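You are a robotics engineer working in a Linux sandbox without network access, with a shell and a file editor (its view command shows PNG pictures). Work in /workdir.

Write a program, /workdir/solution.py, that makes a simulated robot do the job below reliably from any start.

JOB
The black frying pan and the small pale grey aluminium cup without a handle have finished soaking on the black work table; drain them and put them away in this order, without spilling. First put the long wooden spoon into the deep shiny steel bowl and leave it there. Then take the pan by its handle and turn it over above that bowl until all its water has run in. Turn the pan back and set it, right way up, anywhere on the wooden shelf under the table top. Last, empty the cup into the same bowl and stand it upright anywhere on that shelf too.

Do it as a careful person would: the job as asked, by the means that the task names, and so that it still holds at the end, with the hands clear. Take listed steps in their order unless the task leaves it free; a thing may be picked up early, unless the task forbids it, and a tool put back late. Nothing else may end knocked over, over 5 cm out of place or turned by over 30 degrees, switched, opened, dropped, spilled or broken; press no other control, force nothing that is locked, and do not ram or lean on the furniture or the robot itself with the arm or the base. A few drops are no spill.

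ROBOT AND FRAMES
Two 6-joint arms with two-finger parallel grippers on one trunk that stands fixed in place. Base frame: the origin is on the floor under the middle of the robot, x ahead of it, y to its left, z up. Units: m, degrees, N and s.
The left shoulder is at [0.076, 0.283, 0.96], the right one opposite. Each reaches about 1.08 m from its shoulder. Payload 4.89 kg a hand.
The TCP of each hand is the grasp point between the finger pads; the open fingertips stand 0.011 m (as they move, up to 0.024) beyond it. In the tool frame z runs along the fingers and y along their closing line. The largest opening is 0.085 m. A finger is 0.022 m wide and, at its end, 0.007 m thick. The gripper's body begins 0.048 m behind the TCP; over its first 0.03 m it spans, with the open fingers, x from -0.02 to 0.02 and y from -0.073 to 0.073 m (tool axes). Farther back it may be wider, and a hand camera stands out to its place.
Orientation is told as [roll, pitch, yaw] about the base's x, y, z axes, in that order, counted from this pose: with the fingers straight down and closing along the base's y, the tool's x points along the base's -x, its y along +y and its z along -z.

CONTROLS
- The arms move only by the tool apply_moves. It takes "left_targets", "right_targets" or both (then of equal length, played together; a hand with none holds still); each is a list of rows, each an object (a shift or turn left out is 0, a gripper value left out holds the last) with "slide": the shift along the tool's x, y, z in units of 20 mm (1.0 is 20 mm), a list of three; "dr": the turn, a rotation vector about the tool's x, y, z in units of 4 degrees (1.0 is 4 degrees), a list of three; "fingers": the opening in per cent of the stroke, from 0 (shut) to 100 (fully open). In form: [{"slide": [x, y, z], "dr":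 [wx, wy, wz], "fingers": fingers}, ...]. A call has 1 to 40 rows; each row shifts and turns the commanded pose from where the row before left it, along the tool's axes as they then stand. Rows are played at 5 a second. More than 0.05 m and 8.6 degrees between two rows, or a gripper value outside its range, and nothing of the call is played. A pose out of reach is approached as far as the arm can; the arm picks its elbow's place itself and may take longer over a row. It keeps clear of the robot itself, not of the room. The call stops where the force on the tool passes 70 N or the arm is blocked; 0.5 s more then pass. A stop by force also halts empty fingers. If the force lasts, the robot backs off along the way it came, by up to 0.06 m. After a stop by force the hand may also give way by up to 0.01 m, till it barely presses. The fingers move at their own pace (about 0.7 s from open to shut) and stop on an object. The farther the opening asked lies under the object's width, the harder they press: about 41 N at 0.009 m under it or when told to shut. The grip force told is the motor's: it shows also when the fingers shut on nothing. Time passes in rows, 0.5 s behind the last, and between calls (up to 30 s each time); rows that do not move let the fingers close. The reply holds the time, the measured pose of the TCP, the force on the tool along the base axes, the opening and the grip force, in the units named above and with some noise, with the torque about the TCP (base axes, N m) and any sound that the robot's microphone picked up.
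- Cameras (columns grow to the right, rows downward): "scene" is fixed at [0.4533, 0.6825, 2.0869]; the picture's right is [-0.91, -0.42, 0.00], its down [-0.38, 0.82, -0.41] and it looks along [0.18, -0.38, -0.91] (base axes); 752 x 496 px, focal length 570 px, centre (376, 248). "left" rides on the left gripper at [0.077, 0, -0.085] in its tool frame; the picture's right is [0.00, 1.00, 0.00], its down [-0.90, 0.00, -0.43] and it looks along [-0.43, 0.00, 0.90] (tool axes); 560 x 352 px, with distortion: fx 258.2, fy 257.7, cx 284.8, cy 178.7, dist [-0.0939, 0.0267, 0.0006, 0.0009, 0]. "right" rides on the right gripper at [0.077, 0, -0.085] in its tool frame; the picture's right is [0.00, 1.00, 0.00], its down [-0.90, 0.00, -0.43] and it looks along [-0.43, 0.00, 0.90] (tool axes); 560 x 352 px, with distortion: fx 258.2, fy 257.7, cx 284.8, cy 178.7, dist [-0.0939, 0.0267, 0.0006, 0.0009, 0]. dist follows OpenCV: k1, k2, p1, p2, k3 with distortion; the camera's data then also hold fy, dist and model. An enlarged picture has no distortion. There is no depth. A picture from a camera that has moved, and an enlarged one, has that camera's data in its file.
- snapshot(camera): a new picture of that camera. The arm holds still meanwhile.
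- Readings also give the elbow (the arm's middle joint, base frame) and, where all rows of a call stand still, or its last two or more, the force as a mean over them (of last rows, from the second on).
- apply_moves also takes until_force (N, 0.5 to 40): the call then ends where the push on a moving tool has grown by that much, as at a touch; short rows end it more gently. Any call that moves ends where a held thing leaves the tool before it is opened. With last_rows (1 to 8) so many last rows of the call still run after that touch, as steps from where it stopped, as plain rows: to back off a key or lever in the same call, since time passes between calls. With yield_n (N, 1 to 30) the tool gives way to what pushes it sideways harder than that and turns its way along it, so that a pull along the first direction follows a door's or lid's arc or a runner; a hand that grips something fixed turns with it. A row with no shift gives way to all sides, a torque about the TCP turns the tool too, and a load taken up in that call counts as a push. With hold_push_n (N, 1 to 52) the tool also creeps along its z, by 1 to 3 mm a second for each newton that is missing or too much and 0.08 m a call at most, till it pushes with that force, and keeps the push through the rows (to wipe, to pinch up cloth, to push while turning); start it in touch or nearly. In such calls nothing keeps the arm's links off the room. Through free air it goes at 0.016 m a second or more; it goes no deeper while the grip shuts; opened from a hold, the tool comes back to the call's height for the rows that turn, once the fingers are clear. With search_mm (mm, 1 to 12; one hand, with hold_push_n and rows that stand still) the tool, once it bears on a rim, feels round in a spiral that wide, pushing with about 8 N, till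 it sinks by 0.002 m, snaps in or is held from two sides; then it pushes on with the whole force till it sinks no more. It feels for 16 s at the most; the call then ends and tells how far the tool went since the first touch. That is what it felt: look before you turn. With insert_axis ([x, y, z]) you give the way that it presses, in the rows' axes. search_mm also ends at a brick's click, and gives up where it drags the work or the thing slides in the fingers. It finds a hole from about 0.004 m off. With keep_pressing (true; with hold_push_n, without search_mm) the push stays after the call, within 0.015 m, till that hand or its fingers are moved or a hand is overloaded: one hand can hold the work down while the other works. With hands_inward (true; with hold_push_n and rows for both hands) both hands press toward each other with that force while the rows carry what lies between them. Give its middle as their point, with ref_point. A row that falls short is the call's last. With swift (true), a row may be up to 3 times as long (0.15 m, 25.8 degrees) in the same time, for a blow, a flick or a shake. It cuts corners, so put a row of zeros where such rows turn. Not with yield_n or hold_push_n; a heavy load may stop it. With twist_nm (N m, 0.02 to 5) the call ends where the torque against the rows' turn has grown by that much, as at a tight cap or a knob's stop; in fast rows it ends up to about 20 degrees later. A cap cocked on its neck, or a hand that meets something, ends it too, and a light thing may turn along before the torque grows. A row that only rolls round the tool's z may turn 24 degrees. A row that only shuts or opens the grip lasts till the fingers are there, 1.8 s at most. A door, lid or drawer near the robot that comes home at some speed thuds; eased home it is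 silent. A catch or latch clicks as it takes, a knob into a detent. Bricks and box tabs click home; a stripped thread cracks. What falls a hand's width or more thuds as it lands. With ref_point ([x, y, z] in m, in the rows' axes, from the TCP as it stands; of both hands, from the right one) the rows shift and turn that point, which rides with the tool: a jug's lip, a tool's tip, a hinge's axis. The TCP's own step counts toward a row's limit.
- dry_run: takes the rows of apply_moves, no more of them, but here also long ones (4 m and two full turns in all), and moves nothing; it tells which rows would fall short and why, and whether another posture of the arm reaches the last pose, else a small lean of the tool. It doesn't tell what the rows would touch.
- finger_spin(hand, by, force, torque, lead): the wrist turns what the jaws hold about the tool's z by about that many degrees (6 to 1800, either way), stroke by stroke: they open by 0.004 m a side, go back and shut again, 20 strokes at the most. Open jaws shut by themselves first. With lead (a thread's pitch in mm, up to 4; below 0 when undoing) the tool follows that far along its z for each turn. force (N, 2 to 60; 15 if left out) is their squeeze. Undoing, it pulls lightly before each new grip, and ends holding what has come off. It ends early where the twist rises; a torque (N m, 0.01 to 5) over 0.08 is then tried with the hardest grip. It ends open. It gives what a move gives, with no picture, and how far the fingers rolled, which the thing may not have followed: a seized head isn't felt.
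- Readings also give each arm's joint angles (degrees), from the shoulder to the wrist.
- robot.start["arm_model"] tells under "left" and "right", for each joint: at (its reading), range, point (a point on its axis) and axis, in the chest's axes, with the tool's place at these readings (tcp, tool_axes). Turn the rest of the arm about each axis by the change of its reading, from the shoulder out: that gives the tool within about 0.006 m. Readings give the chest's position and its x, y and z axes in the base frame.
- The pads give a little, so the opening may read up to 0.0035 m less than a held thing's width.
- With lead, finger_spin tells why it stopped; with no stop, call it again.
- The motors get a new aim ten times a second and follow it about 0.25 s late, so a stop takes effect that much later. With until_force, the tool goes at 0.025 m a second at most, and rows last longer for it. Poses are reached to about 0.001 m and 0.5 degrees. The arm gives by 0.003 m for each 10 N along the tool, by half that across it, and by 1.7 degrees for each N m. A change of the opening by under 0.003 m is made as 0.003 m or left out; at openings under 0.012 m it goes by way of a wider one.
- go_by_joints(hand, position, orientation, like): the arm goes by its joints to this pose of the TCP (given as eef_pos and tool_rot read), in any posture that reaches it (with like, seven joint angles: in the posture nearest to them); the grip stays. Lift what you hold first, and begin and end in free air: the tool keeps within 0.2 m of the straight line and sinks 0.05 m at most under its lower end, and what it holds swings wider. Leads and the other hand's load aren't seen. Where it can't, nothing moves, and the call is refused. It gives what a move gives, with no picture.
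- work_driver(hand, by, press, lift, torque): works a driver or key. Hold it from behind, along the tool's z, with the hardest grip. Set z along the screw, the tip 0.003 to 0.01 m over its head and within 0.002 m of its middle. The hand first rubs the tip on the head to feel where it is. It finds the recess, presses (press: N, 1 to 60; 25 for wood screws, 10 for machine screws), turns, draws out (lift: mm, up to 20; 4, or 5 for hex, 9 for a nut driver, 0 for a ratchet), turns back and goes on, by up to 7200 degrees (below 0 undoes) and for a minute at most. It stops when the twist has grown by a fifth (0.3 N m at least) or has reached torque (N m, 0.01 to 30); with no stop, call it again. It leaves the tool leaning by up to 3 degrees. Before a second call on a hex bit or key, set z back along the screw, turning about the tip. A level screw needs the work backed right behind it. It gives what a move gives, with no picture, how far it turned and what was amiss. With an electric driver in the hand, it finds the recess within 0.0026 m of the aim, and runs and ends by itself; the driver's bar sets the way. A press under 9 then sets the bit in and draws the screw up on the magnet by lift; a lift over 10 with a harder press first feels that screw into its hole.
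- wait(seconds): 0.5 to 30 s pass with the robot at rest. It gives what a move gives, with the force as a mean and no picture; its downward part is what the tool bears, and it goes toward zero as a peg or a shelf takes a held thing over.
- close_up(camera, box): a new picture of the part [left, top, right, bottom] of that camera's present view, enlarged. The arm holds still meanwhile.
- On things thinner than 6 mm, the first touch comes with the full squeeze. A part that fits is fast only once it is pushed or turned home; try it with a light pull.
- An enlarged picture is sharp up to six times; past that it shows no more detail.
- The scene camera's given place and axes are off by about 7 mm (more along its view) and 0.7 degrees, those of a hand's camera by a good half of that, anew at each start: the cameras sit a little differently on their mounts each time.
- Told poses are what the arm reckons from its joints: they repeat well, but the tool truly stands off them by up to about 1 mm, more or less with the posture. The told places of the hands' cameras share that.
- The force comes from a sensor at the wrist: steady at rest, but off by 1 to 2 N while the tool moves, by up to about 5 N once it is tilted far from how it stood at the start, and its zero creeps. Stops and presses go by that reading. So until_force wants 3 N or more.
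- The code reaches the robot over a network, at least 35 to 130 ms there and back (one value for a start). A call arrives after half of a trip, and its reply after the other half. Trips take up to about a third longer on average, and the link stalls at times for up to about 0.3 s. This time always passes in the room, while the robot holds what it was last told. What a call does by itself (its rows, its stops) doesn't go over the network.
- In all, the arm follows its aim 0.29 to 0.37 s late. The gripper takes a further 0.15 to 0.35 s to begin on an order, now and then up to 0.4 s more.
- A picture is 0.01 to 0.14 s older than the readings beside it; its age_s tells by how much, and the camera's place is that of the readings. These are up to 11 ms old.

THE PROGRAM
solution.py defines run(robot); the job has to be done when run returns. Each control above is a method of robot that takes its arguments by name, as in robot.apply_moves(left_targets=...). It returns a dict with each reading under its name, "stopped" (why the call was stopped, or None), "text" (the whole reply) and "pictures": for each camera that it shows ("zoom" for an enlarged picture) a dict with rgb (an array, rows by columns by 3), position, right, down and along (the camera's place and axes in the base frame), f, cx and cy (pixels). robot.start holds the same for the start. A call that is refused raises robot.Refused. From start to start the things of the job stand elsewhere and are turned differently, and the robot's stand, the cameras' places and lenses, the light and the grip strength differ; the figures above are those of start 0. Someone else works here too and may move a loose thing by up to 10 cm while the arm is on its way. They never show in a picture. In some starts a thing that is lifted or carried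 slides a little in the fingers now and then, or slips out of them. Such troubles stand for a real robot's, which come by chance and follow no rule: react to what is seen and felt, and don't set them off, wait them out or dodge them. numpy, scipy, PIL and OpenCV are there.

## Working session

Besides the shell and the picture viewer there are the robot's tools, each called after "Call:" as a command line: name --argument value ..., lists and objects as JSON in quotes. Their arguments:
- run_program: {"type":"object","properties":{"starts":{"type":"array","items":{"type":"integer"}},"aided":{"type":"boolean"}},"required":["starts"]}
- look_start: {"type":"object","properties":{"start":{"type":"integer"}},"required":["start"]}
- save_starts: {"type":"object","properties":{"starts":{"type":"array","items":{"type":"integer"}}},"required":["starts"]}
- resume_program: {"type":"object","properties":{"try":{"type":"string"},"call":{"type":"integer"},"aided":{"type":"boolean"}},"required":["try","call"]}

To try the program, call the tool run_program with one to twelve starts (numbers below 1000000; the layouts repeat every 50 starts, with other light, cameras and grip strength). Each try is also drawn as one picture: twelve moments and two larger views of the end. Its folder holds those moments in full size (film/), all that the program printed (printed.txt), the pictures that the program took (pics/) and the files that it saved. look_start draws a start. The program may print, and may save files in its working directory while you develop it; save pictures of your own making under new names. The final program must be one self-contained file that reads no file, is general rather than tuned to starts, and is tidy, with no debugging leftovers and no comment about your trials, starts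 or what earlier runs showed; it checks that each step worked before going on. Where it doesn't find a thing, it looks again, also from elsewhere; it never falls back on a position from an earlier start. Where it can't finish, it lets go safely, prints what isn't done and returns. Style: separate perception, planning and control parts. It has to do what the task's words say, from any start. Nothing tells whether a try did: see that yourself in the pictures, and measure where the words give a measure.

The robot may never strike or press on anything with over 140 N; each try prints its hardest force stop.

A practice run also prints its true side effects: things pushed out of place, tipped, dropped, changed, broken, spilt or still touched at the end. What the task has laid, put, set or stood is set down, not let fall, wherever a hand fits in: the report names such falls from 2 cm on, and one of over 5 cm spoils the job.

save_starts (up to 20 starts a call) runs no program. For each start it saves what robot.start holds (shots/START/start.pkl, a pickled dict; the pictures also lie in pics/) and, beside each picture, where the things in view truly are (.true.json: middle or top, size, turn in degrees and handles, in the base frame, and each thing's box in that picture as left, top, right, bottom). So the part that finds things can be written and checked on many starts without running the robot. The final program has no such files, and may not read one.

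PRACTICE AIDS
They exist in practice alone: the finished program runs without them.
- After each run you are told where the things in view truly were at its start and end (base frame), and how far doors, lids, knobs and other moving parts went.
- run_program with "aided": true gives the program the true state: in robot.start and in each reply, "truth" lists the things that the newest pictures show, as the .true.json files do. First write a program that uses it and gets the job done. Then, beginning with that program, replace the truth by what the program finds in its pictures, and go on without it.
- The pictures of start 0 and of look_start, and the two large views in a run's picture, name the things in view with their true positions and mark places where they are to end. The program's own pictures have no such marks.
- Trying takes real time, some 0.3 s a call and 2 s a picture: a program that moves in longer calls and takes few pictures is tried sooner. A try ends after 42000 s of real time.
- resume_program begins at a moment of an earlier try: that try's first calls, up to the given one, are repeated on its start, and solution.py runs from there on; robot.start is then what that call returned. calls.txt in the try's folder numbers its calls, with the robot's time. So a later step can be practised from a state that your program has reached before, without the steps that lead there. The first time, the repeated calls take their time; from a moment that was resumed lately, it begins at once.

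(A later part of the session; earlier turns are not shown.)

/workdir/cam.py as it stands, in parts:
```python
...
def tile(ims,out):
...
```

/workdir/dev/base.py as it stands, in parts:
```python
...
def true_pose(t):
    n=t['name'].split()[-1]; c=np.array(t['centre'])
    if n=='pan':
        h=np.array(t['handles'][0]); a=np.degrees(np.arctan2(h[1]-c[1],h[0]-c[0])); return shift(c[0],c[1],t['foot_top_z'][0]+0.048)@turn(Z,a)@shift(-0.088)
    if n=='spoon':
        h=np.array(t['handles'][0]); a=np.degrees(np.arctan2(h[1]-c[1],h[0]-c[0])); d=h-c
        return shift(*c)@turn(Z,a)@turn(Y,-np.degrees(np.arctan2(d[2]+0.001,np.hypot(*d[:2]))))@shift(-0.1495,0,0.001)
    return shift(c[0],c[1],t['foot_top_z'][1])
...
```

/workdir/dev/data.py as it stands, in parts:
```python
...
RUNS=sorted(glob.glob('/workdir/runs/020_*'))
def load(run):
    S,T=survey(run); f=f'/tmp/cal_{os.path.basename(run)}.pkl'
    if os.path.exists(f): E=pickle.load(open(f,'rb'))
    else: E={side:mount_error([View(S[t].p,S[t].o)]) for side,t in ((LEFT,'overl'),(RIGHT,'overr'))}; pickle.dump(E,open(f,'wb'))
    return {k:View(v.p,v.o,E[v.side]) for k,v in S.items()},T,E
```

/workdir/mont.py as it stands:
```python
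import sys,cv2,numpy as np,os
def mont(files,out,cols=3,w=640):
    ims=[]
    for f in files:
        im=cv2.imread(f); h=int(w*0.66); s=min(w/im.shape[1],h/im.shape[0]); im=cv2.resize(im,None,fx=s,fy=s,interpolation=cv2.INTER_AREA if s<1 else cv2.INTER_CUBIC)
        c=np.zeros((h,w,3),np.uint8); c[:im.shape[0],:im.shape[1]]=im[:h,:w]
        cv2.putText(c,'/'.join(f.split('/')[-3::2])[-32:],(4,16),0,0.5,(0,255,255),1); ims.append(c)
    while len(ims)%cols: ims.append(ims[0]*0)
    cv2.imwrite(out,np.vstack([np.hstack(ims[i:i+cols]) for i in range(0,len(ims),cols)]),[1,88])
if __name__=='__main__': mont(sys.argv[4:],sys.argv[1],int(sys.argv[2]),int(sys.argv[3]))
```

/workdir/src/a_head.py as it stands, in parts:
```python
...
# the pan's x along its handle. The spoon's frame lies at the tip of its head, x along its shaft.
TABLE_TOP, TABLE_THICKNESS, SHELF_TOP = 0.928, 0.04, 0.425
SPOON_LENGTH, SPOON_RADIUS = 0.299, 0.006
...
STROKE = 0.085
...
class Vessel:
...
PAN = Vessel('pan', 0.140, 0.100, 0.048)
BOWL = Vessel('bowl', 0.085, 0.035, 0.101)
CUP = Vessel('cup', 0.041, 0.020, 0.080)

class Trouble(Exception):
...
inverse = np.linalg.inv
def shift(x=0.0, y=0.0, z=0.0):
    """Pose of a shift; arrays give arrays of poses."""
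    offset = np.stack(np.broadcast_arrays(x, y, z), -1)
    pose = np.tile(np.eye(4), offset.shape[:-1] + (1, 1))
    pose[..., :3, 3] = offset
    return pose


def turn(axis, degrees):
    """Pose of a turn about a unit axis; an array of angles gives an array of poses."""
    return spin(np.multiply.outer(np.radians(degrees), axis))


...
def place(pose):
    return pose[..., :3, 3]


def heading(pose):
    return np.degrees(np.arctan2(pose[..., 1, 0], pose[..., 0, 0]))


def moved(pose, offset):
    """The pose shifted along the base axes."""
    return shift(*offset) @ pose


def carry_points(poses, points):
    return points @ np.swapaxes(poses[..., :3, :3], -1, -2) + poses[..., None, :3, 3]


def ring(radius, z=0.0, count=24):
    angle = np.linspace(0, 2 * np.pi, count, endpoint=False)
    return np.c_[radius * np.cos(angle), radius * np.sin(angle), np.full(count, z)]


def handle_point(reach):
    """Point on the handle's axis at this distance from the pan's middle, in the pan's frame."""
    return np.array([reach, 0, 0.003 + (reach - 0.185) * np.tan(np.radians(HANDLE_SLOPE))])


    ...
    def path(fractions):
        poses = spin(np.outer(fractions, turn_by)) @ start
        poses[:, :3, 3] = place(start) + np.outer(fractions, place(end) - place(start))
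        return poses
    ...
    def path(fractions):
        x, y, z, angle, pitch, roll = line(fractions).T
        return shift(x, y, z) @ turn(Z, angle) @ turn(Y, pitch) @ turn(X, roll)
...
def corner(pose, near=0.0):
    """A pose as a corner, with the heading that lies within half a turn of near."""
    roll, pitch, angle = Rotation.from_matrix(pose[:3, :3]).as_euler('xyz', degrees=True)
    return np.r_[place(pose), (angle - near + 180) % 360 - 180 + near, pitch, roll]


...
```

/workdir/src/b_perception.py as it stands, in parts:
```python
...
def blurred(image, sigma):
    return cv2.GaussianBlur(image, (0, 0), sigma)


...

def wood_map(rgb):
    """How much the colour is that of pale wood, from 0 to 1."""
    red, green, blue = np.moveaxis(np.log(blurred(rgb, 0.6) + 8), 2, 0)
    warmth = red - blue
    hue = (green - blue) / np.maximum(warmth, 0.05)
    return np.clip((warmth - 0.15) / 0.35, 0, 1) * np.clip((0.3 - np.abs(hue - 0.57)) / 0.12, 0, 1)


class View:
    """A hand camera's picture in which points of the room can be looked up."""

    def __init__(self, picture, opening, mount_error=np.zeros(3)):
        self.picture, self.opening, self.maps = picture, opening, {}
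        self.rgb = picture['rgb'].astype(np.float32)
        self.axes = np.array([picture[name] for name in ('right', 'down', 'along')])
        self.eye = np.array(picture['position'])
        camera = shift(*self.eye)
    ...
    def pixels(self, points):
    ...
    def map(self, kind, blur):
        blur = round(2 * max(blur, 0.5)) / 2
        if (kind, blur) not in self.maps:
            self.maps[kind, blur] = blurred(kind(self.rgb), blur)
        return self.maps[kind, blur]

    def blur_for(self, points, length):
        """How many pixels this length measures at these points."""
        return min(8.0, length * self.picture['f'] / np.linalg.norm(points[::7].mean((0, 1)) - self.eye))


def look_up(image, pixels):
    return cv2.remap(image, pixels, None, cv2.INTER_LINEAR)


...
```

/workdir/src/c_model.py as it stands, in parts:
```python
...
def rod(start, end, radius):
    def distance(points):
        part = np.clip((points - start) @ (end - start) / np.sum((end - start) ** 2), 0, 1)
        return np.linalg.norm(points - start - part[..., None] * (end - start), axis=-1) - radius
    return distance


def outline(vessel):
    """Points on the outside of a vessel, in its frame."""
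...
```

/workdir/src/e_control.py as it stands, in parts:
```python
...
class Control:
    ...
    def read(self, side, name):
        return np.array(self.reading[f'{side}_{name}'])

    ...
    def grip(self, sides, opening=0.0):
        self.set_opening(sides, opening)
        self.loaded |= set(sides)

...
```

View /workdir/v/b.jpg

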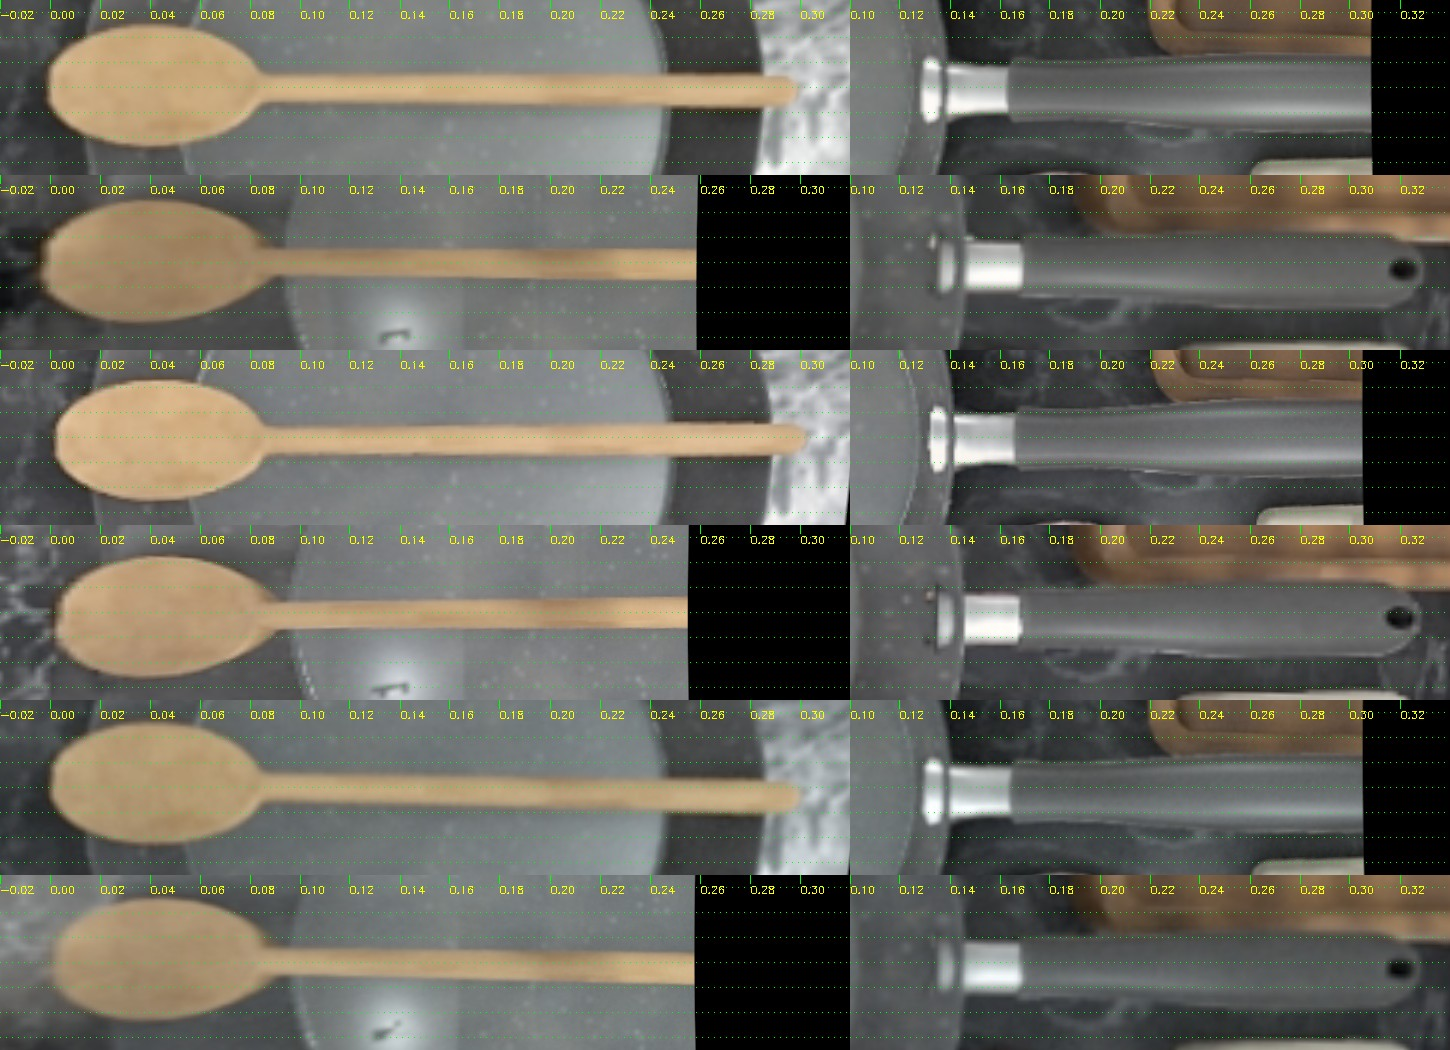

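```bash
cd /workdir; cat > /tmp/p7.py <<'EOF'
exec(open('/workdir/dev/data.py').read())
sys.path.insert(0,'/workdir'); from cam import tile
D=[load(r) for r in RUNS]; ims=[]
for W,T,E in D:
    v=W['shelf']; off=T['pan']['centre'][1]-0.5
    XX,YY=np.meshgrid(np.arange(0.6,1.2,0.005),np.arange(-0.1,1.3,0.005)+off,indexing='ij'); px=v.pixels(np.dstack([XX,YY,0*XX+SHELF_TOP]))
    rgb=look_up(v.rgb,px); r,g,b=np.moveaxis(np.log(blurred(rgb,1)+8),2,0); w=r-b; h=(g-b)/np.maximum(w,0.05)
    def at(x0,x1,y0,y1): m=(XX>x0)&(XX<x1)&(YY-off>y0)&(YY-off<y1); return f'w{np.percentile(w[m],[2,98]).round(2)} h{np.percentile(h[m],[2,98]).round(2)}'
    print('shelf',at(0.74,1.05,0.2,0.6),'crate',at(0.86,0.89,0.7,1.0),'pillar',at(0.74,1.0,-0.05,0.08),'floor',at(0.6,0.68,0.3,0.9))
    ims.append(np.vstack([(255*(rgb[...,::-1]/255)**0.7).astype(np.uint8),np.dstack([(255*look_up(v.map(wood_map,0.5),px)*(0.5+0.5*look_up(v.free,px))).astype(np.uint8)]*3)]))
tile([ims[:6],ims[6:]],'/workdir/v/a.jpg')
EOF
OMP_NUM_THREADS=1 python3 /tmp/p7.py
```

```text
shelf w[0.42 0.62] h[0.42 0.5 ] crate w[0.71 1.18] h[0.17 0.27] pillar w[0.16 0.29] h[0.33 0.43] floor w[-0.02  0.23] h[-1.15  0.45]
shelf w[0.43 0.63] h[0.46 0.53] crate w[0.78 1.26] h[0.21 0.3 ] pillar w[0.19 0.31] h[0.45 0.53] floor w[-0.07  0.25] h[-1.35  0.55]
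shelf w[0.41 0.63] h[0.42 0.5 ] crate w[0.74 1.29] h[0.18 0.29] pillar w[0.17 0.29] h[0.37 0.44] floor w[-0.08  0.22] h[-1.82  0.46]
shelf w[0.4  0.59] h[0.48 0.55] crate w[0.8  1.15] h[0.21 0.29] pillar w[0.14 0.22] h[0.44 0.59] floor w[-0.12  0.19] h[-1.64  0.68]
shelf w[0.42 0.62] h[0.45 0.52] crate w[0.78 1.25] h[0.19 0.29] pillar w[0.17 0.25] h[0.37 0.47] floor w[-0.09  0.23] h[-1.74  0.52]
shelf w[0.42 0.63] h[0.4 0.5] crate w[0.66 1.12] h[0.15 0.25] pillar w[0.18 0.31] h[0.33 0.45] floor w[-0.06  0.22] h[-1.76  0.45]
shelf w[0.35 0.57] h[0.39 0.49] crate w[0.7  1.12] h[0.15 0.25] pillar w[0.14 0.27] h[0.33 0.4 ] floor w[-0.08  0.19] h[-1.84  0.42]
shelf w[0.41 0.62] h[0.42 0.5 ] crate w[0.83 1.15] h[0.19 0.26] pillar w[0.17 0.29] h[0.37 0.44] floor w[-0.08  0.23] h[-1.82  0.46]
shelf w[0.39 0.58] h[0.46 0.53] crate w[0.64 1.04] h[0.17 0.26] pillar w[0.15 0.25] h[0.42 0.55] floor w[-0.1   0.19] h[-1.55  0.58]
shelf w[0.41 0.61] h[0.43 0.52] crate w[0.61 1.06] h[0.16 0.26] pillar w[0.18 0.27] h[0.38 0.5 ] floor w[-0.08  0.21] h[-1.71  0.52]
shelf w[0.47 0.67] h[0.42 0.5 ] crate w[0.83 1.16] h[0.19 0.26] pillar w[0.22 0.31] h[0.34 0.43] floor w[-0.03  0.25] h[-1.49  0.45]
shelf w[0.42 0.61] h[0.47 0.53] crate w[0.71 1.08] h[0.2  0.26] pillar w[0.16 0.29] h[0.44 0.57] floor w[-0.03  0.21] h[-0.82  0.59]
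```

View /workdir/v/a.jpg

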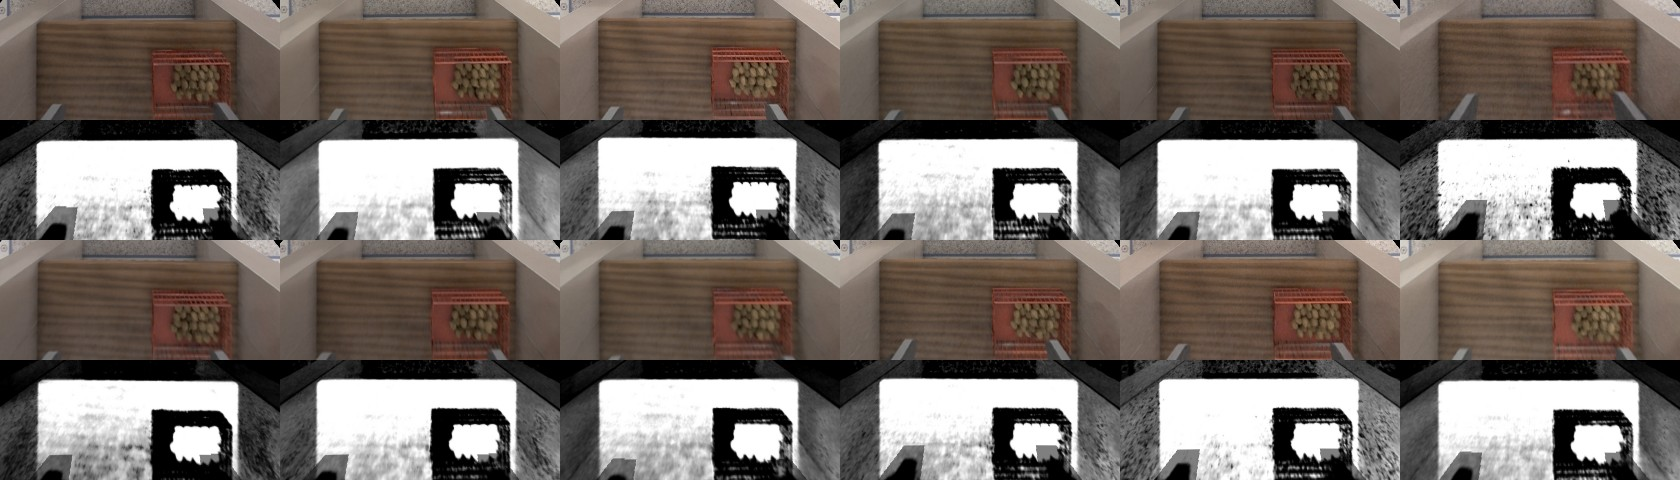

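```bash
cd /workdir; python3 - <<'EOF'
s=open('src/b_perception.py').read()
head=s[:s.index("def wood_map")]
view=s[s.index("class View"):s.index("def look_up")]
s=head+'''def tints(rgb):
    """Warmth (red over blue) and hue (0 is red, 1 yellow) of colours, whatever their brightness."""
    red, green, blue = np.moveaxis(np.log(blurred(rgb, 0.6) + 8), 2, 0)
    return red - blue, (green - blue) / np.maximum(red - blue, 0.05)


def wood_map(rgb):
    """How much the colour is that of wood, from 0 to 1."""
    warmth, hue = tints(rgb)
    return np.clip((warmth - 0.15) / 0.35, 0, 1) * np.clip((0.3 - np.abs(hue - 0.57)) / 0.12, 0, 1)


def look_up(image, pixels):
    return cv2.remap(image, pixels, None, cv2.INTER_LINEAR)


def level_grid(xs, ys, z):
    return np.dstack(np.broadcast_arrays(xs[:, None], ys, z))


'''+view+'''def unit(vectors):
    return vectors / np.linalg.norm(vectors, axis=-1, keepdims=True)


class Edges:
    """A shape of short pieces of edge, from lines given as (points, radii). A radius marks one side of a round rod."""

    def __init__(self, *lines):
        self.ends = np.vstack([points[1:] for points, _ in lines])
        self.middles = np.vstack([(points[1:] + points[:-1]) / 2 for points, _ in lines])
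        self.radii = np.concatenate([np.broadcast_to(radii, len(points) - 1) for points, radii in lines])[:, None]

    def evidence(self, view, poses, slack):
        """For each pose and piece: how well the picture agrees, and whether it shows that place."""
        points = carry_points(poses, self.middles)
        along = carry_points(poses, self.ends) - points
        if self.radii.any():
            points += self.radii * unit(np.cross(along, points - view.eye))
        pixels = view.pixels(points)
        du, dv = np.moveaxis(view.pixels(points + 0.2 * along) - pixels, -1, 0)
        edges = look_up(view.map(edge_map, view.blur_for(points, slack)), pixels)
        agreement = (edges[..., 0] * (dv * dv - du * du) - edges[..., 1] * 2 * du * dv) / (du * du + dv * dv + 1e-9)
        return agreement, look_up(view.free, pixels)


class Wood:
    """A long wooden shape, as pairs of points (along, across) just inside and just outside its outline."""

    def __init__(self, half_widths):
        sides = [(along, side * width, side) for along, width in half_widths for side in (1, -1)]
        first, last = half_widths[0][0], half_widths[-1][0]
        self.inner = np.array([(x, y - 0.003 * side) for x, y, side in sides] + [(first - 0.003, 0), (last + 0.003, 0)] * 2)
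        self.outer = np.array([(x, y + 0.003 * side) for x, y, side in sides] + [(first - 0.011, 0), (last + 0.011, 0)] * 2)

    def evidence(self, view, poses, slack):
        origins, along = place(poses)[:, None], poses[:, None, :3, 0]
        across = unit(np.cross(along, origins - view.eye))
        inner, outer = (origins + along * part[:, :1] + across * part[:, 1:] for part in (self.inner, self.outer))
        wood, pixels = view.map(wood_map, view.blur_for(inner, max(slack, 0.0015))), view.pixels(inner)
        return look_up(wood, pixels) - look_up(wood, view.pixels(outer)), look_up(view.free, pixels)


def circle(radius, count):
    return ring(radius, 0.0, count)[np.arange(count + 1) % count], 0.0


def segment(start, end, count):
    return np.linspace(start, end, count + 1), 0.0


def handle_lines():
    """Both sides of the pan's handle, and the step from its bright neck to its black grip."""
    reaches = np.r_[np.linspace(0.144, 0.165, 5), np.linspace(0.175, 0.305, 14)]
    axis = np.array([handle_point(reach) for reach in reaches])
    radii = np.interp(reaches[1:], (0.165, 0.175, 0.26), (0.0095, 0.012, 0.015))
    return (axis, radii), (axis, -radii), segment(axis[4] + (0, -0.008, 0.006), axis[4] + (0, 0.008, 0.006), 4)


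RIM_LINES = {PAN: circle(PAN.radius, 72), BOWL: circle(BOWL.radius - 0.0015, 64), CUP: circle(CUP.radius - 0.0005, 48)}
RIMS = {vessel: Edges(line) for vessel, line in RIM_LINES.items()}
HANDLE, WHOLE_PAN = Edges(*handle_lines()), Edges(RIM_LINES[PAN], *handle_lines())
SPOON = Wood([(x, 0.024 * np.sqrt(1 - (x / 0.0425 - 1) ** 2)) for x in np.linspace(0.007, 0.078, 8)]
             + [(x, SPOON_RADIUS) for x in np.linspace(0.1, SPOON_LENGTH - 0.007, 12)])
LEAST_FIT = {PAN: 0.19, BOWL: 0.24, CUP: 0.3, HANDLE: 0.12, SPOON: 0.3}


def match(views, shape, poses, slack=0.0):
    """Mean evidence for the shape at each pose; what is hardly in view scores low."""
    scores = []
    for chunk in np.array_split(poses, len(poses) // 4000 + 1):
        agreement, seen = np.swapaxes([shape.evidence(view, chunk, slack) for view in views], 0, 1)
        scores.append((agreement * seen).sum((0, 2)) / (seen.sum((0, 2)) + 0.3 * seen.shape[2]))
    return np.concatenate(scores)


def climb(score, values, spans, slack):
    """Refine values on ever finer grids. score takes rows of values and the slack (m) that the grid leaves."""
    grid = np.array(list(product((0, -1, 1), repeat=len(values)))) * spans
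    for scale in 0.65 ** np.arange(8):
        for _ in range(3):
            options = values + grid * scale
            choice = score(options, slack * scale).argmax()
            values = options[choice]
            if choice == 0:
                break
    return values, score(values[None], 0.0)[0]


def peaks(options, scores, apart, count):
    """The best few options that lie apart from each other."""
    scores = scores.copy()
    for _ in range(count):
        if np.isfinite(scores.max()):
            option = options[scores.argmax()]
            scores[np.linalg.norm(options[:, :2] - option[:2], axis=1) < apart] = -np.inf
            yield option


def mount_error(view):
    """How far a camera sits off its told place, in the tool's axes: told by the pale sides of the open fingers."""
    lines = []
    for side in (1, -1):
        corners = [(0.011, side * (STROKE / 2 + y), z)
                   for y, z in ((0.0014, 0.008), (0.0065, 0.008), (0.0065, -0.0265), (0.0014, -0.0265))]
        lines += [segment(corners[k - 1], corners[k], 3 if k % 2 else 7) for k in range(4)]
    fingers = Edges(*lines)

    def score(errors, slack):
        return fingers.evidence(view, view.tool @ shift(*-errors.T), slack)[0].mean(1)
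    errors = np.array(list(product(*(np.arange(-most, most + 1) * 0.001 for most in (10, 10, 14)))))
    error, fit = climb(score, errors[score(errors, 0.0005).argmax()], 0.0006, 0.0004)
    return error if fit > 0.3 else np.zeros(3)


def find_table_edge(view):
    """Where the black table begins, seen from before and above it."""
    xs = view.eye[0] + np.arange(-0.05, 0.3, 0.001)
    pixels = view.pixels(level_grid(xs, view.eye[1] + np.linspace(-0.3, 0.3, 120), TABLE_TOP - TABLE_THICKNESS))
    profile = np.median(np.log(look_up(view.rgb, pixels).mean(2) + 15), axis=1)
    fall = np.convolve(profile, np.r_[[-1] * 8, [1] * 8] / 8, 'valid') + np.array(
        [np.median(profile[:k + 8]) - np.median(profile[k + 8:]) for k in range(len(xs) - 15)])
    return xs[fall.argmax() + 8] if fall.max() > 0.5 else None


@dataclass(frozen=True)
class Shelf:
    front: float
    right: float
    left: float
    taken: list  # near right and far left corners of what stands on it


def find_shelf(view):
    """The bare wood under the table, seen from before and above it."""
    xs, ys = view.eye[0] + np.arange(0.15, 0.7, 0.005), view.eye[1] + np.arange(-0.8, 0.8, 0.005)
    pixels = view.pixels(level_grid(xs, ys, SHELF_TOP))
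    rgb = blurred(look_up(view.rgb, pixels), 1)
    (warmth, hue), wooden = tints(rgb), wood_map(rgb) > 0.5
    if wooden.mean() < 0.08:
        return None
    bare = (warmth > np.median(warmth[wooden]) - 0.18) & (np.abs(hue - np.median(hue[wooden])) < 0.13)
    bare = cv2.medianBlur(bare.astype(np.uint8), 5) > 0
    first = np.argmax(bare.sum(1) > 0.6 * bare.sum(1).max())
    _, parts, stats, _ = cv2.connectedComponentsWithStats(bare[first + 2:first + 12].astype(np.uint8))
    columns = np.flatnonzero((parts == 1 + stats[1:, cv2.CC_STAT_AREA].argmax()).mean(0) > 0.7)[2:-2]
    if len(columns) < 80:
        return None
    blocked = (~bare & (look_up(view.free, pixels) > 0.5))[first + 4:, columns]
    _, _, stats, _ = cv2.connectedComponentsWithStats(blocked.astype(np.uint8))
    taken = [((xs[first + 4 + top], ys[columns[left]]), (xs[-1], ys[columns[left + width - 1]]))
             for left, top, width, _, area in stats[1:] if area > 30 and width > 3]
    lower_edge = (view.eye[2] - SHELF_TOP + SHELF_THICKNESS) / (view.eye[2] - SHELF_TOP)
    return Shelf(view.eye[0] + (xs[first] - view.eye[0]) * lower_edge, ys[columns[0]], ys[columns[-1]], taken)


def looks_white(views, vessel, pose):
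    inside = carry_points(pose, np.vstack([ring(vessel.radius * part, 0.0, 12) for part in (0.3, 0.6, 0.85)]))[None]
    for view in views:
        pixels = view.pixels(inside)
        tones = look_up(view.rgb, pixels).mean(2)[look_up(view.free, pixels) > 0.9]
        if len(tones) > 12 and np.median(tones) > 0.8 * np.percentile(view.rgb.mean(2), 90):
            return True
    return False


def find_vessel(views, vessel, guess, reach, swing=180.0):
    """Pose of an upright vessel at most reach (x, y) from the guess, a pan's handle at most swing from it; or None."""
    def poses(values):
        return shift(values[:, 0], values[:, 1], place(guess)[2]) @ turn(Z, values[:, 2:].sum(1))

    def scorer(shape):
        return lambda values, slack: match(views, shape, poses(values), slack)
    step = min(0.005, np.max(reach) / 6)
    spots = place(guess)[:2] + np.array(list(product(*(np.arange(-part, part + 1e-6, step) for part in np.ones(2) * reach))))
    rim = scorer(RIMS[vessel])
    fits = [climb(rim, spot, 0.6 * step, 0.4 * step) for spot in peaks(spots, rim(spots, step / 2), 0.02, 5)]
    for values, fit in sorted(fits, key=lambda entry: -entry[1]):
        if vessel is PAN:
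            turns = np.array([[*values, heading(guess) + angle] for angle in np.arange(-swing, swing + 0.1, 1.0)])
            values, fit = climb(scorer(WHOLE_PAN), turns[scorer(HANDLE)(turns, 0.002).argmax()], (0.002, 0.002, 0.7), 0.0015)
            if scorer(HANDLE)(values[None], 0.0)[0] < LEAST_FIT[HANDLE]:
                continue
        pose = poses(values[None])[0]
        if fit > LEAST_FIT[vessel] and not (vessel is BOWL and looks_white(views, vessel, pose)):
            find_vessel.fit = fit
            return pose
    return None


def spoon_poses(values):
    """Poses for rows of (x, y, z of its middle, heading, rise of its shaft)."""
    return shift(*values[:, :3].T) @ turn(Z, values[:, 3]) @ turn(Y, -values[:, 4]) @ shift(-SPOON_LENGTH / 2)


def fit_spoon(views, guesses):
    """The pose near one of these that fits the spoon best, or None. Height and rise change only for good reason."""
    def refined(guess):
        def score(values, slack):
            return match(views, SPOON, spoon_poses(values), slack) - np.abs(values - guess) @ (0, 0, 3, 0, 0.006)
        return climb(score, guess, (0.004, 0.004, 0.004, 2, 2), 0.003)
    if not len(guesses):
        return None
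    guesses = np.c_[place(guesses @ shift(SPOON_LENGTH / 2)), heading(guesses), np.degrees(np.arcsin(guesses[:, 2, 0]))]
    scores = match(views, SPOON, spoon_poses(guesses), 0.003)
    values, fit = max(map(refined, peaks(guesses, scores, 0.015, 3)), key=lambda entry: entry[1])
    fit_spoon.fit = fit
    return spoon_poses(values[None])[0] if fit > LEAST_FIT[SPOON] else None


def find_lying_spoon(views, middle, reach):
    """The spoon across the pan's rim or on the table, with its middle at most reach (x, y) from this place."""
    xs, ys = (centre + np.arange(-part, part + 1e-6, 0.005) for centre, part in zip(middle, np.ones(2) * reach))
    spots = []
    for z in (TABLE_TOP + PAN.height + 0.009, TABLE_TOP + 0.008):
        points = level_grid(xs, ys, z)
        thin = np.max([look_up(view.map(wood_map, 0.5) - view.map(wood_map, view.blur_for(points, 0.012)), view.pixels(points))
                       for view in views], axis=0)
        spots += list(points[thin > 0.2])
    values = np.array([(*spot, angle, 0) for spot in spots for angle in range(0, 360, 4)])
    return fit_spoon(views, spoon_poses(values)) if spots else None


def find_spoon_in_bowl(views, bowl):
    angles, rises = np.array(list(product(np.arange(0.0, 360, 3), (38, 44, 50)))).T
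    spoon = fit_spoon(views, shift(*place(bowl)) @ turn(Z, angles) @ shift(-0.033, 0, 0.012 - BOWL.height) @ turn(Y, -rises))
    tip = None if spoon is None else place(spoon) - place(bowl)
    return spoon if spoon is not None and np.hypot(*tip[:2]) < 0.07 and tip[2] < -0.04 else None


def spoon_grip_now(views, tool, grip):
    """The grip as it is after the spoon may have slid or swung between the pads."""
    def poses(values):
        return tool @ turn(Y, values[:, 1]) @ inverse(grip) @ shift(values[:, 0])

    def score(values, slack):
        return match(views, SPOON, poses(values), slack) - np.abs(values) @ (3, 0.004)
    options = np.array(list(product(np.arange(-0.06, 0.061, 0.005), np.arange(-40, 41, 2.0))))
    values, fit = climb(score, options[score(options, 0.003).argmax()], (0.003, 1.0), 0.002)
    spoon_grip_now.fit = fit, values
    return inverse(poses(values[None])[0]) @ tool if fit > LEAST_FIT[SPOON] else grip


'''
open('src/b_perception.py','w').write(s)
h=open('src/a_head.py').read()
h=h.replace("TABLE_TOP, TABLE_THICKNESS, SHELF_TOP = 0.928, 0.04, 0.425","TABLE_TOP, TABLE_THICKNESS = 0.928, 0.04\nSHELF_TOP, SHELF_THICKNESS = 0.425, 0.03").replace("Vessel('cup', 0.041,","Vessel('cup', 0.042,")
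open('src/a_head.py','w').write(h)
d=open('dev/data.py').read().replace("mount_error([View(S[t].p,S[t].o)])","mount_error(View(S[t].p,S[t].o))"); open('dev/data.py','w').write(d)
EOF
cat > /tmp/p8.py <<'EOF'
exec(open('/workdir/dev/data.py').read())
def err(p,true,f): 
    if p is None: return 'NONE'
    c=corner(p,heading(true))-corner(true,heading(true)); return f'{(c[:2]*1000).round(0).astype(int).tolist()}'+(f'{c[3]:+.1f}' if abs(c[3])>1e-6 else '')+(f' z{c[2]*1000:.0f} p{c[4]:.1f}' if abs(c[2])>1e-3 or abs(c[4])>0.1 else '')+f' {f.fit:.2f}'
for run in RUNS:
    W,T,E=load(run); off=T['pan']['centre'][1]-0.5; t=time.time(); O=[W['overl'],W['overr']]; tp={n:true_pose(T[n]) for n in ('pan','bowl','cup','spoon')}
    sh=find_shelf(W['shelf']); l=f"{run[-3:]} edge {find_table_edge(W['overl']):.3f} {find_table_edge(W['overr']):.3f} shelf {sh.front:.3f} {sh.right-off:.3f} {sh.left-off:.3f} {[(np.array(b)-[0,off]).round(2).ravel().tolist() for b in sh.taken]}\n  "
    for V in (PAN,BOWL,CUP): l+=f' {V.name} '+err(find_vessel(O,V,shift(0.71,0.3,TABLE_TOP+V.height),(0.13,0.7)),tp[V.name],find_vessel)
    l+=' spoon '+err(find_lying_spoon(O,(0.73,0.5+off),0.2),tp['spoon'],fit_spoon)+f' {time.time()-t:.1f}s\n  '
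    for V,tag in ((PAN,'pan'),(PAN,'pinch'),(BOWL,'watch'),(CUP,'cupfar'),(CUP,'cupnear'),(CUP,'cupgrip')): l+=f' {tag} '+err(find_vessel([W[tag]],V,moved(tp[V.name],(0.004,-0.003,0)),0.012,5),tp[V.name],find_vessel)
    l+=' spoon '+err(fit_spoon([W['spoon']],moved(tp['spoon'],(0.004,-0.003,0))[None]),tp['spoon'],fit_spoon)
    print(l)
EOF
OMP_NUM_THREADS=1 python3 /tmp/p8.py
```

```text
101 edge 0.578 0.572 shelf 0.724 0.101 1.071 [[0.84, 0.65, 1.03, 1.06]]
   pan [3, -3]+0.5 0.35 bowl [3, -3] 0.39 cup [-2, -1] 0.50 spoon [4, -4]+1.1 0.46 1.9s
   pan [-3, -3]+0.7 0.39 pinch [-3, 0]+0.7 0.34 watch [1, -2] 0.43 cupfar [0, 1] 0.50 cupnear [0, 1] 0.39 cupgrip [0, 1] 0.38 spoon [1, -7]+0.8 0.59
103 edge 0.574 0.577 shelf 0.721 0.112 1.077 [[0.84, 0.66, 1.02, 1.06]]
   pan [1, -1]+1.3 0.35 bowl [3, 1] 0.43 cup [3, -2] 0.54 spoon [2, -1]+1.2 z-4 p-1.6 0.49 1.7s
   pan [0, -1]+0.8 0.40 pinch [-3, -2]+1.1 0.34 watch [2, 2] 0.41 cupfar [1, 0] 0.55 cupnear [1, 0] 0.52 cupgrip [1, 0] 0.49 spoon [1, -1]+0.4 z3 p1.1 0.61
105 edge 0.568 0.576 shelf 0.714 0.101 1.066 [[0.83, 0.65, 1.02, 1.05]]
   pan [-1, -2]+0.0 0.35 bowl [0, -2] 0.41 cup [-1, -1] 0.53 spoon [-4, -5]+0.2 z-0 p-0.1 0.48 1.6s
   pan [-1, 2]+0.2 0.41 pinch [0, 0]+0.2 0.36 watch [1, 1] 0.41 cupfar [3, -1] 0.53 cupnear [4, -1] 0.46 cupgrip [3, -1] 0.36 spoon [-1, 5]-0.3 z2 p0.9 0.60
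108 edge 0.572 0.578 shelf 0.719 0.108 1.073 [[0.83, 0.65, 1.02, 1.06]]
   pan [2, 0]+0.3 0.33 bowl [2, 0] 0.47 cup [4, -1] 0.53 spoon [5, -3]+2.1 z-2 p-0.6 0.51 1.7s
   pan [-1, 0]+0.7 0.39 pinch [-1, -1]+1.0 0.34 watch [2, 9] 0.43 cupfar [1, 1] 0.54 cupnear [1, 1] 0.46 cupgrip [2, 0] 0.43 spoon [2, 2]+1.1 0.59
110 edge 0.574 0.575 shelf 0.723 0.100 1.070 [[0.84, 0.65, 1.02, 1.05]]
   pan [2, -3]+0.3 0.36 bowl [1, -4] 0.47 cup [0, -2] 0.53 spoon [4, -4]+0.8 z-2 p-0.1 0.53 1.8s
   pan [-1, -2]+0.2 0.38 pinch [-3, 0]+0.4 0.36 watch [0, -2] 0.40 cupfar [1, 0] 0.56 cupnear [1, 0] 0.47 cupgrip [3, -1] 0.40 spoon [1, -2]+0.7 z1 p0.5 0.61
113 edge 0.572 0.572 shelf 0.717 0.107 1.072 [[0.84, 0.65, 1.03, 1.05]]
   pan [-1, -2]+0.4 0.34 bowl [1, 0] 0.46 cup [0, 0] 0.51 spoon [2, -2]+1.3 0.46 1.7s
   pan [-1, -1]+0.6 0.35 pinch [-2, -1]+0.8 0.31 watch [1, 3] 0.42 cupfar [0, 1] 0.43 cupnear [0, 1] 0.39 cupgrip [1, 0] 0.41 spoon [2, 6]+1.1 z7 p2.5 0.60
117 edge 0.576 0.577 shelf 0.724 0.101 1.071 [[0.84, 0.65, 1.02, 1.06], [0.96, 0.89, 1.02, 0.92]]
   pan [5, -3]-0.1 0.27 bowl [3, 0] 0.44 cup [1, 0] 0.51 spoon [4, -4]+0.3 0.50 1.7s
   pan [0, -2]+0.0 0.40 pinch [-2, 0]+0.2 0.35 watch [-1, 0] 0.43 cupfar [3, 0] 0.49 cupnear [2, -1] 0.36 cupgrip NONE spoon [2, -3]+0.5 z1 p0.4 0.60
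122 edge 0.573 0.577 shelf 0.722 0.095 1.065 [[0.84, 0.65, 1.03, 1.05]]
   pan [1, -5]+0.0 0.26 bowl [3, -4] 0.36 cup [3, 1] 0.54 spoon [4, -6]+1.5 0.49 1.8s
   pan [-2, -2]+0.4 0.39 pinch [-2, -1]+0.5 0.35 watch [-3, 3] 0.38 cupfar [1, 0] 0.54 cupnear [2, -1] 0.46 cupgrip [2, 1] 0.44 spoon [1, -7]+0.5 z1 p0.4 0.59
129 edge 0.573 0.575 shelf 0.716 0.109 1.074 [[0.84, 0.65, 1.03, 1.06]]
   pan [1, -1]+0.8 0.34 bowl [1, 0] 0.45 cup [1, -1] 0.56 spoon [2, -2]+0.8 z-3 p-1.1 0.49 1.7s
   pan [0, -1]+0.6 0.39 pinch [-2, -2]+0.9 0.35 watch [2, -2] 0.38 cupfar [1, 0] 0.53 cupnear [0, 0] 0.44 cupgrip [2, 0] 0.39 spoon [0, -2]+0.1 z-2 p-0.3 0.59
132 edge 0.572 0.573 shelf 0.720 0.110 1.075 [[0.83, 0.59, 1.02, 1.06]]
   pan [2, 0]-3.4 0.31 bowl [-3, 0] 0.40 cup [0, 1] 0.57 spoon [3, -3]+1.5 z-4 p-1.2 0.53 1.5s
   pan [0, -2]+0.4 0.36 pinch [-2, -2]+0.0 0.36 watch [-3, 4] 0.43 cupfar [0, -1] 0.55 cupnear [-1, -1] 0.49 cupgrip [0, 0] 0.52 spoon [3, 1]+1.0 z2 p0.7 0.61
133 edge 0.575 0.574 shelf 0.719 0.110 1.080 [[0.83, 0.65, 1.02, 1.06]]
   pan [0, 0]+0.4 0.39 bowl [0, 1] 0.49 cup [0, 0] 0.57 spoon [1, -2]+1.2 z-5 p-1.8 0.50 1.6s
   pan [1, -1]+0.5 0.39 pinch [-2, -2]+0.5 0.33 watch [2, -3] 0.44 cupfar [2, -1] 0.55 cupnear [1, 0] 0.51 cupgrip [2, 0] 0.44 spoon [1, -2]+0.2 0.60
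135 edge 0.577 0.573 shelf 0.723 0.108 1.078 [[0.84, 0.66, 1.02, 1.06]]
   pan [3, -1]+0.5 0.33 bowl [4, 0] 0.44 cup [2, -1] 0.49 spoon [3, -1]+0.2 z-1 p-0.4 0.43 1.6s
   pan [1, -4]+0.7 0.38 pinch [-3, -1]+0.4 0.36 watch [0, 1] 0.44 cupfar [-1, 0] 0.45 cupnear [-1, 0] 0.43 cupgrip [0, 0] 0.45 spoon [1, -2]+0.1 z3 p1.0 0.60
```

```bash
cd /workdir; F=""; for s in 10 150 2 200 50; do F="$F $(ls runs/018_start$s/pics/*scene.png | sed -n 2p)"; done; python3 mont.py v/s1.jpg 3 600 $F runs/020_start132/pics/000_scene.png; python3 - <<'EOF'
import json,glob,numpy as np
P=np.array([json.load(open(f'/workdir/shots/{k}/pics/000_scene.json'))['position'] for k in range(40)]); print(P.min(0),P.max(0)); d=json.load(open('/workdir/shots/3/pics/000_scene.json')); print(d)
EOF
```

```text
[-0.6771 -0.171   1.5561] [2.4433 1.299  2.188 ]
{'position': [0.0319, 1.1433, 1.5724], 'right': [-0.7719, -0.6357, 0.0], 'down': [-0.3805, 0.462, -0.8011], 'along': [0.5093, -0.6184, -0.5985], 'f': 355.6, 'cx': 376.0, 'cy': 248.0, 'age_s': 0.108}
```

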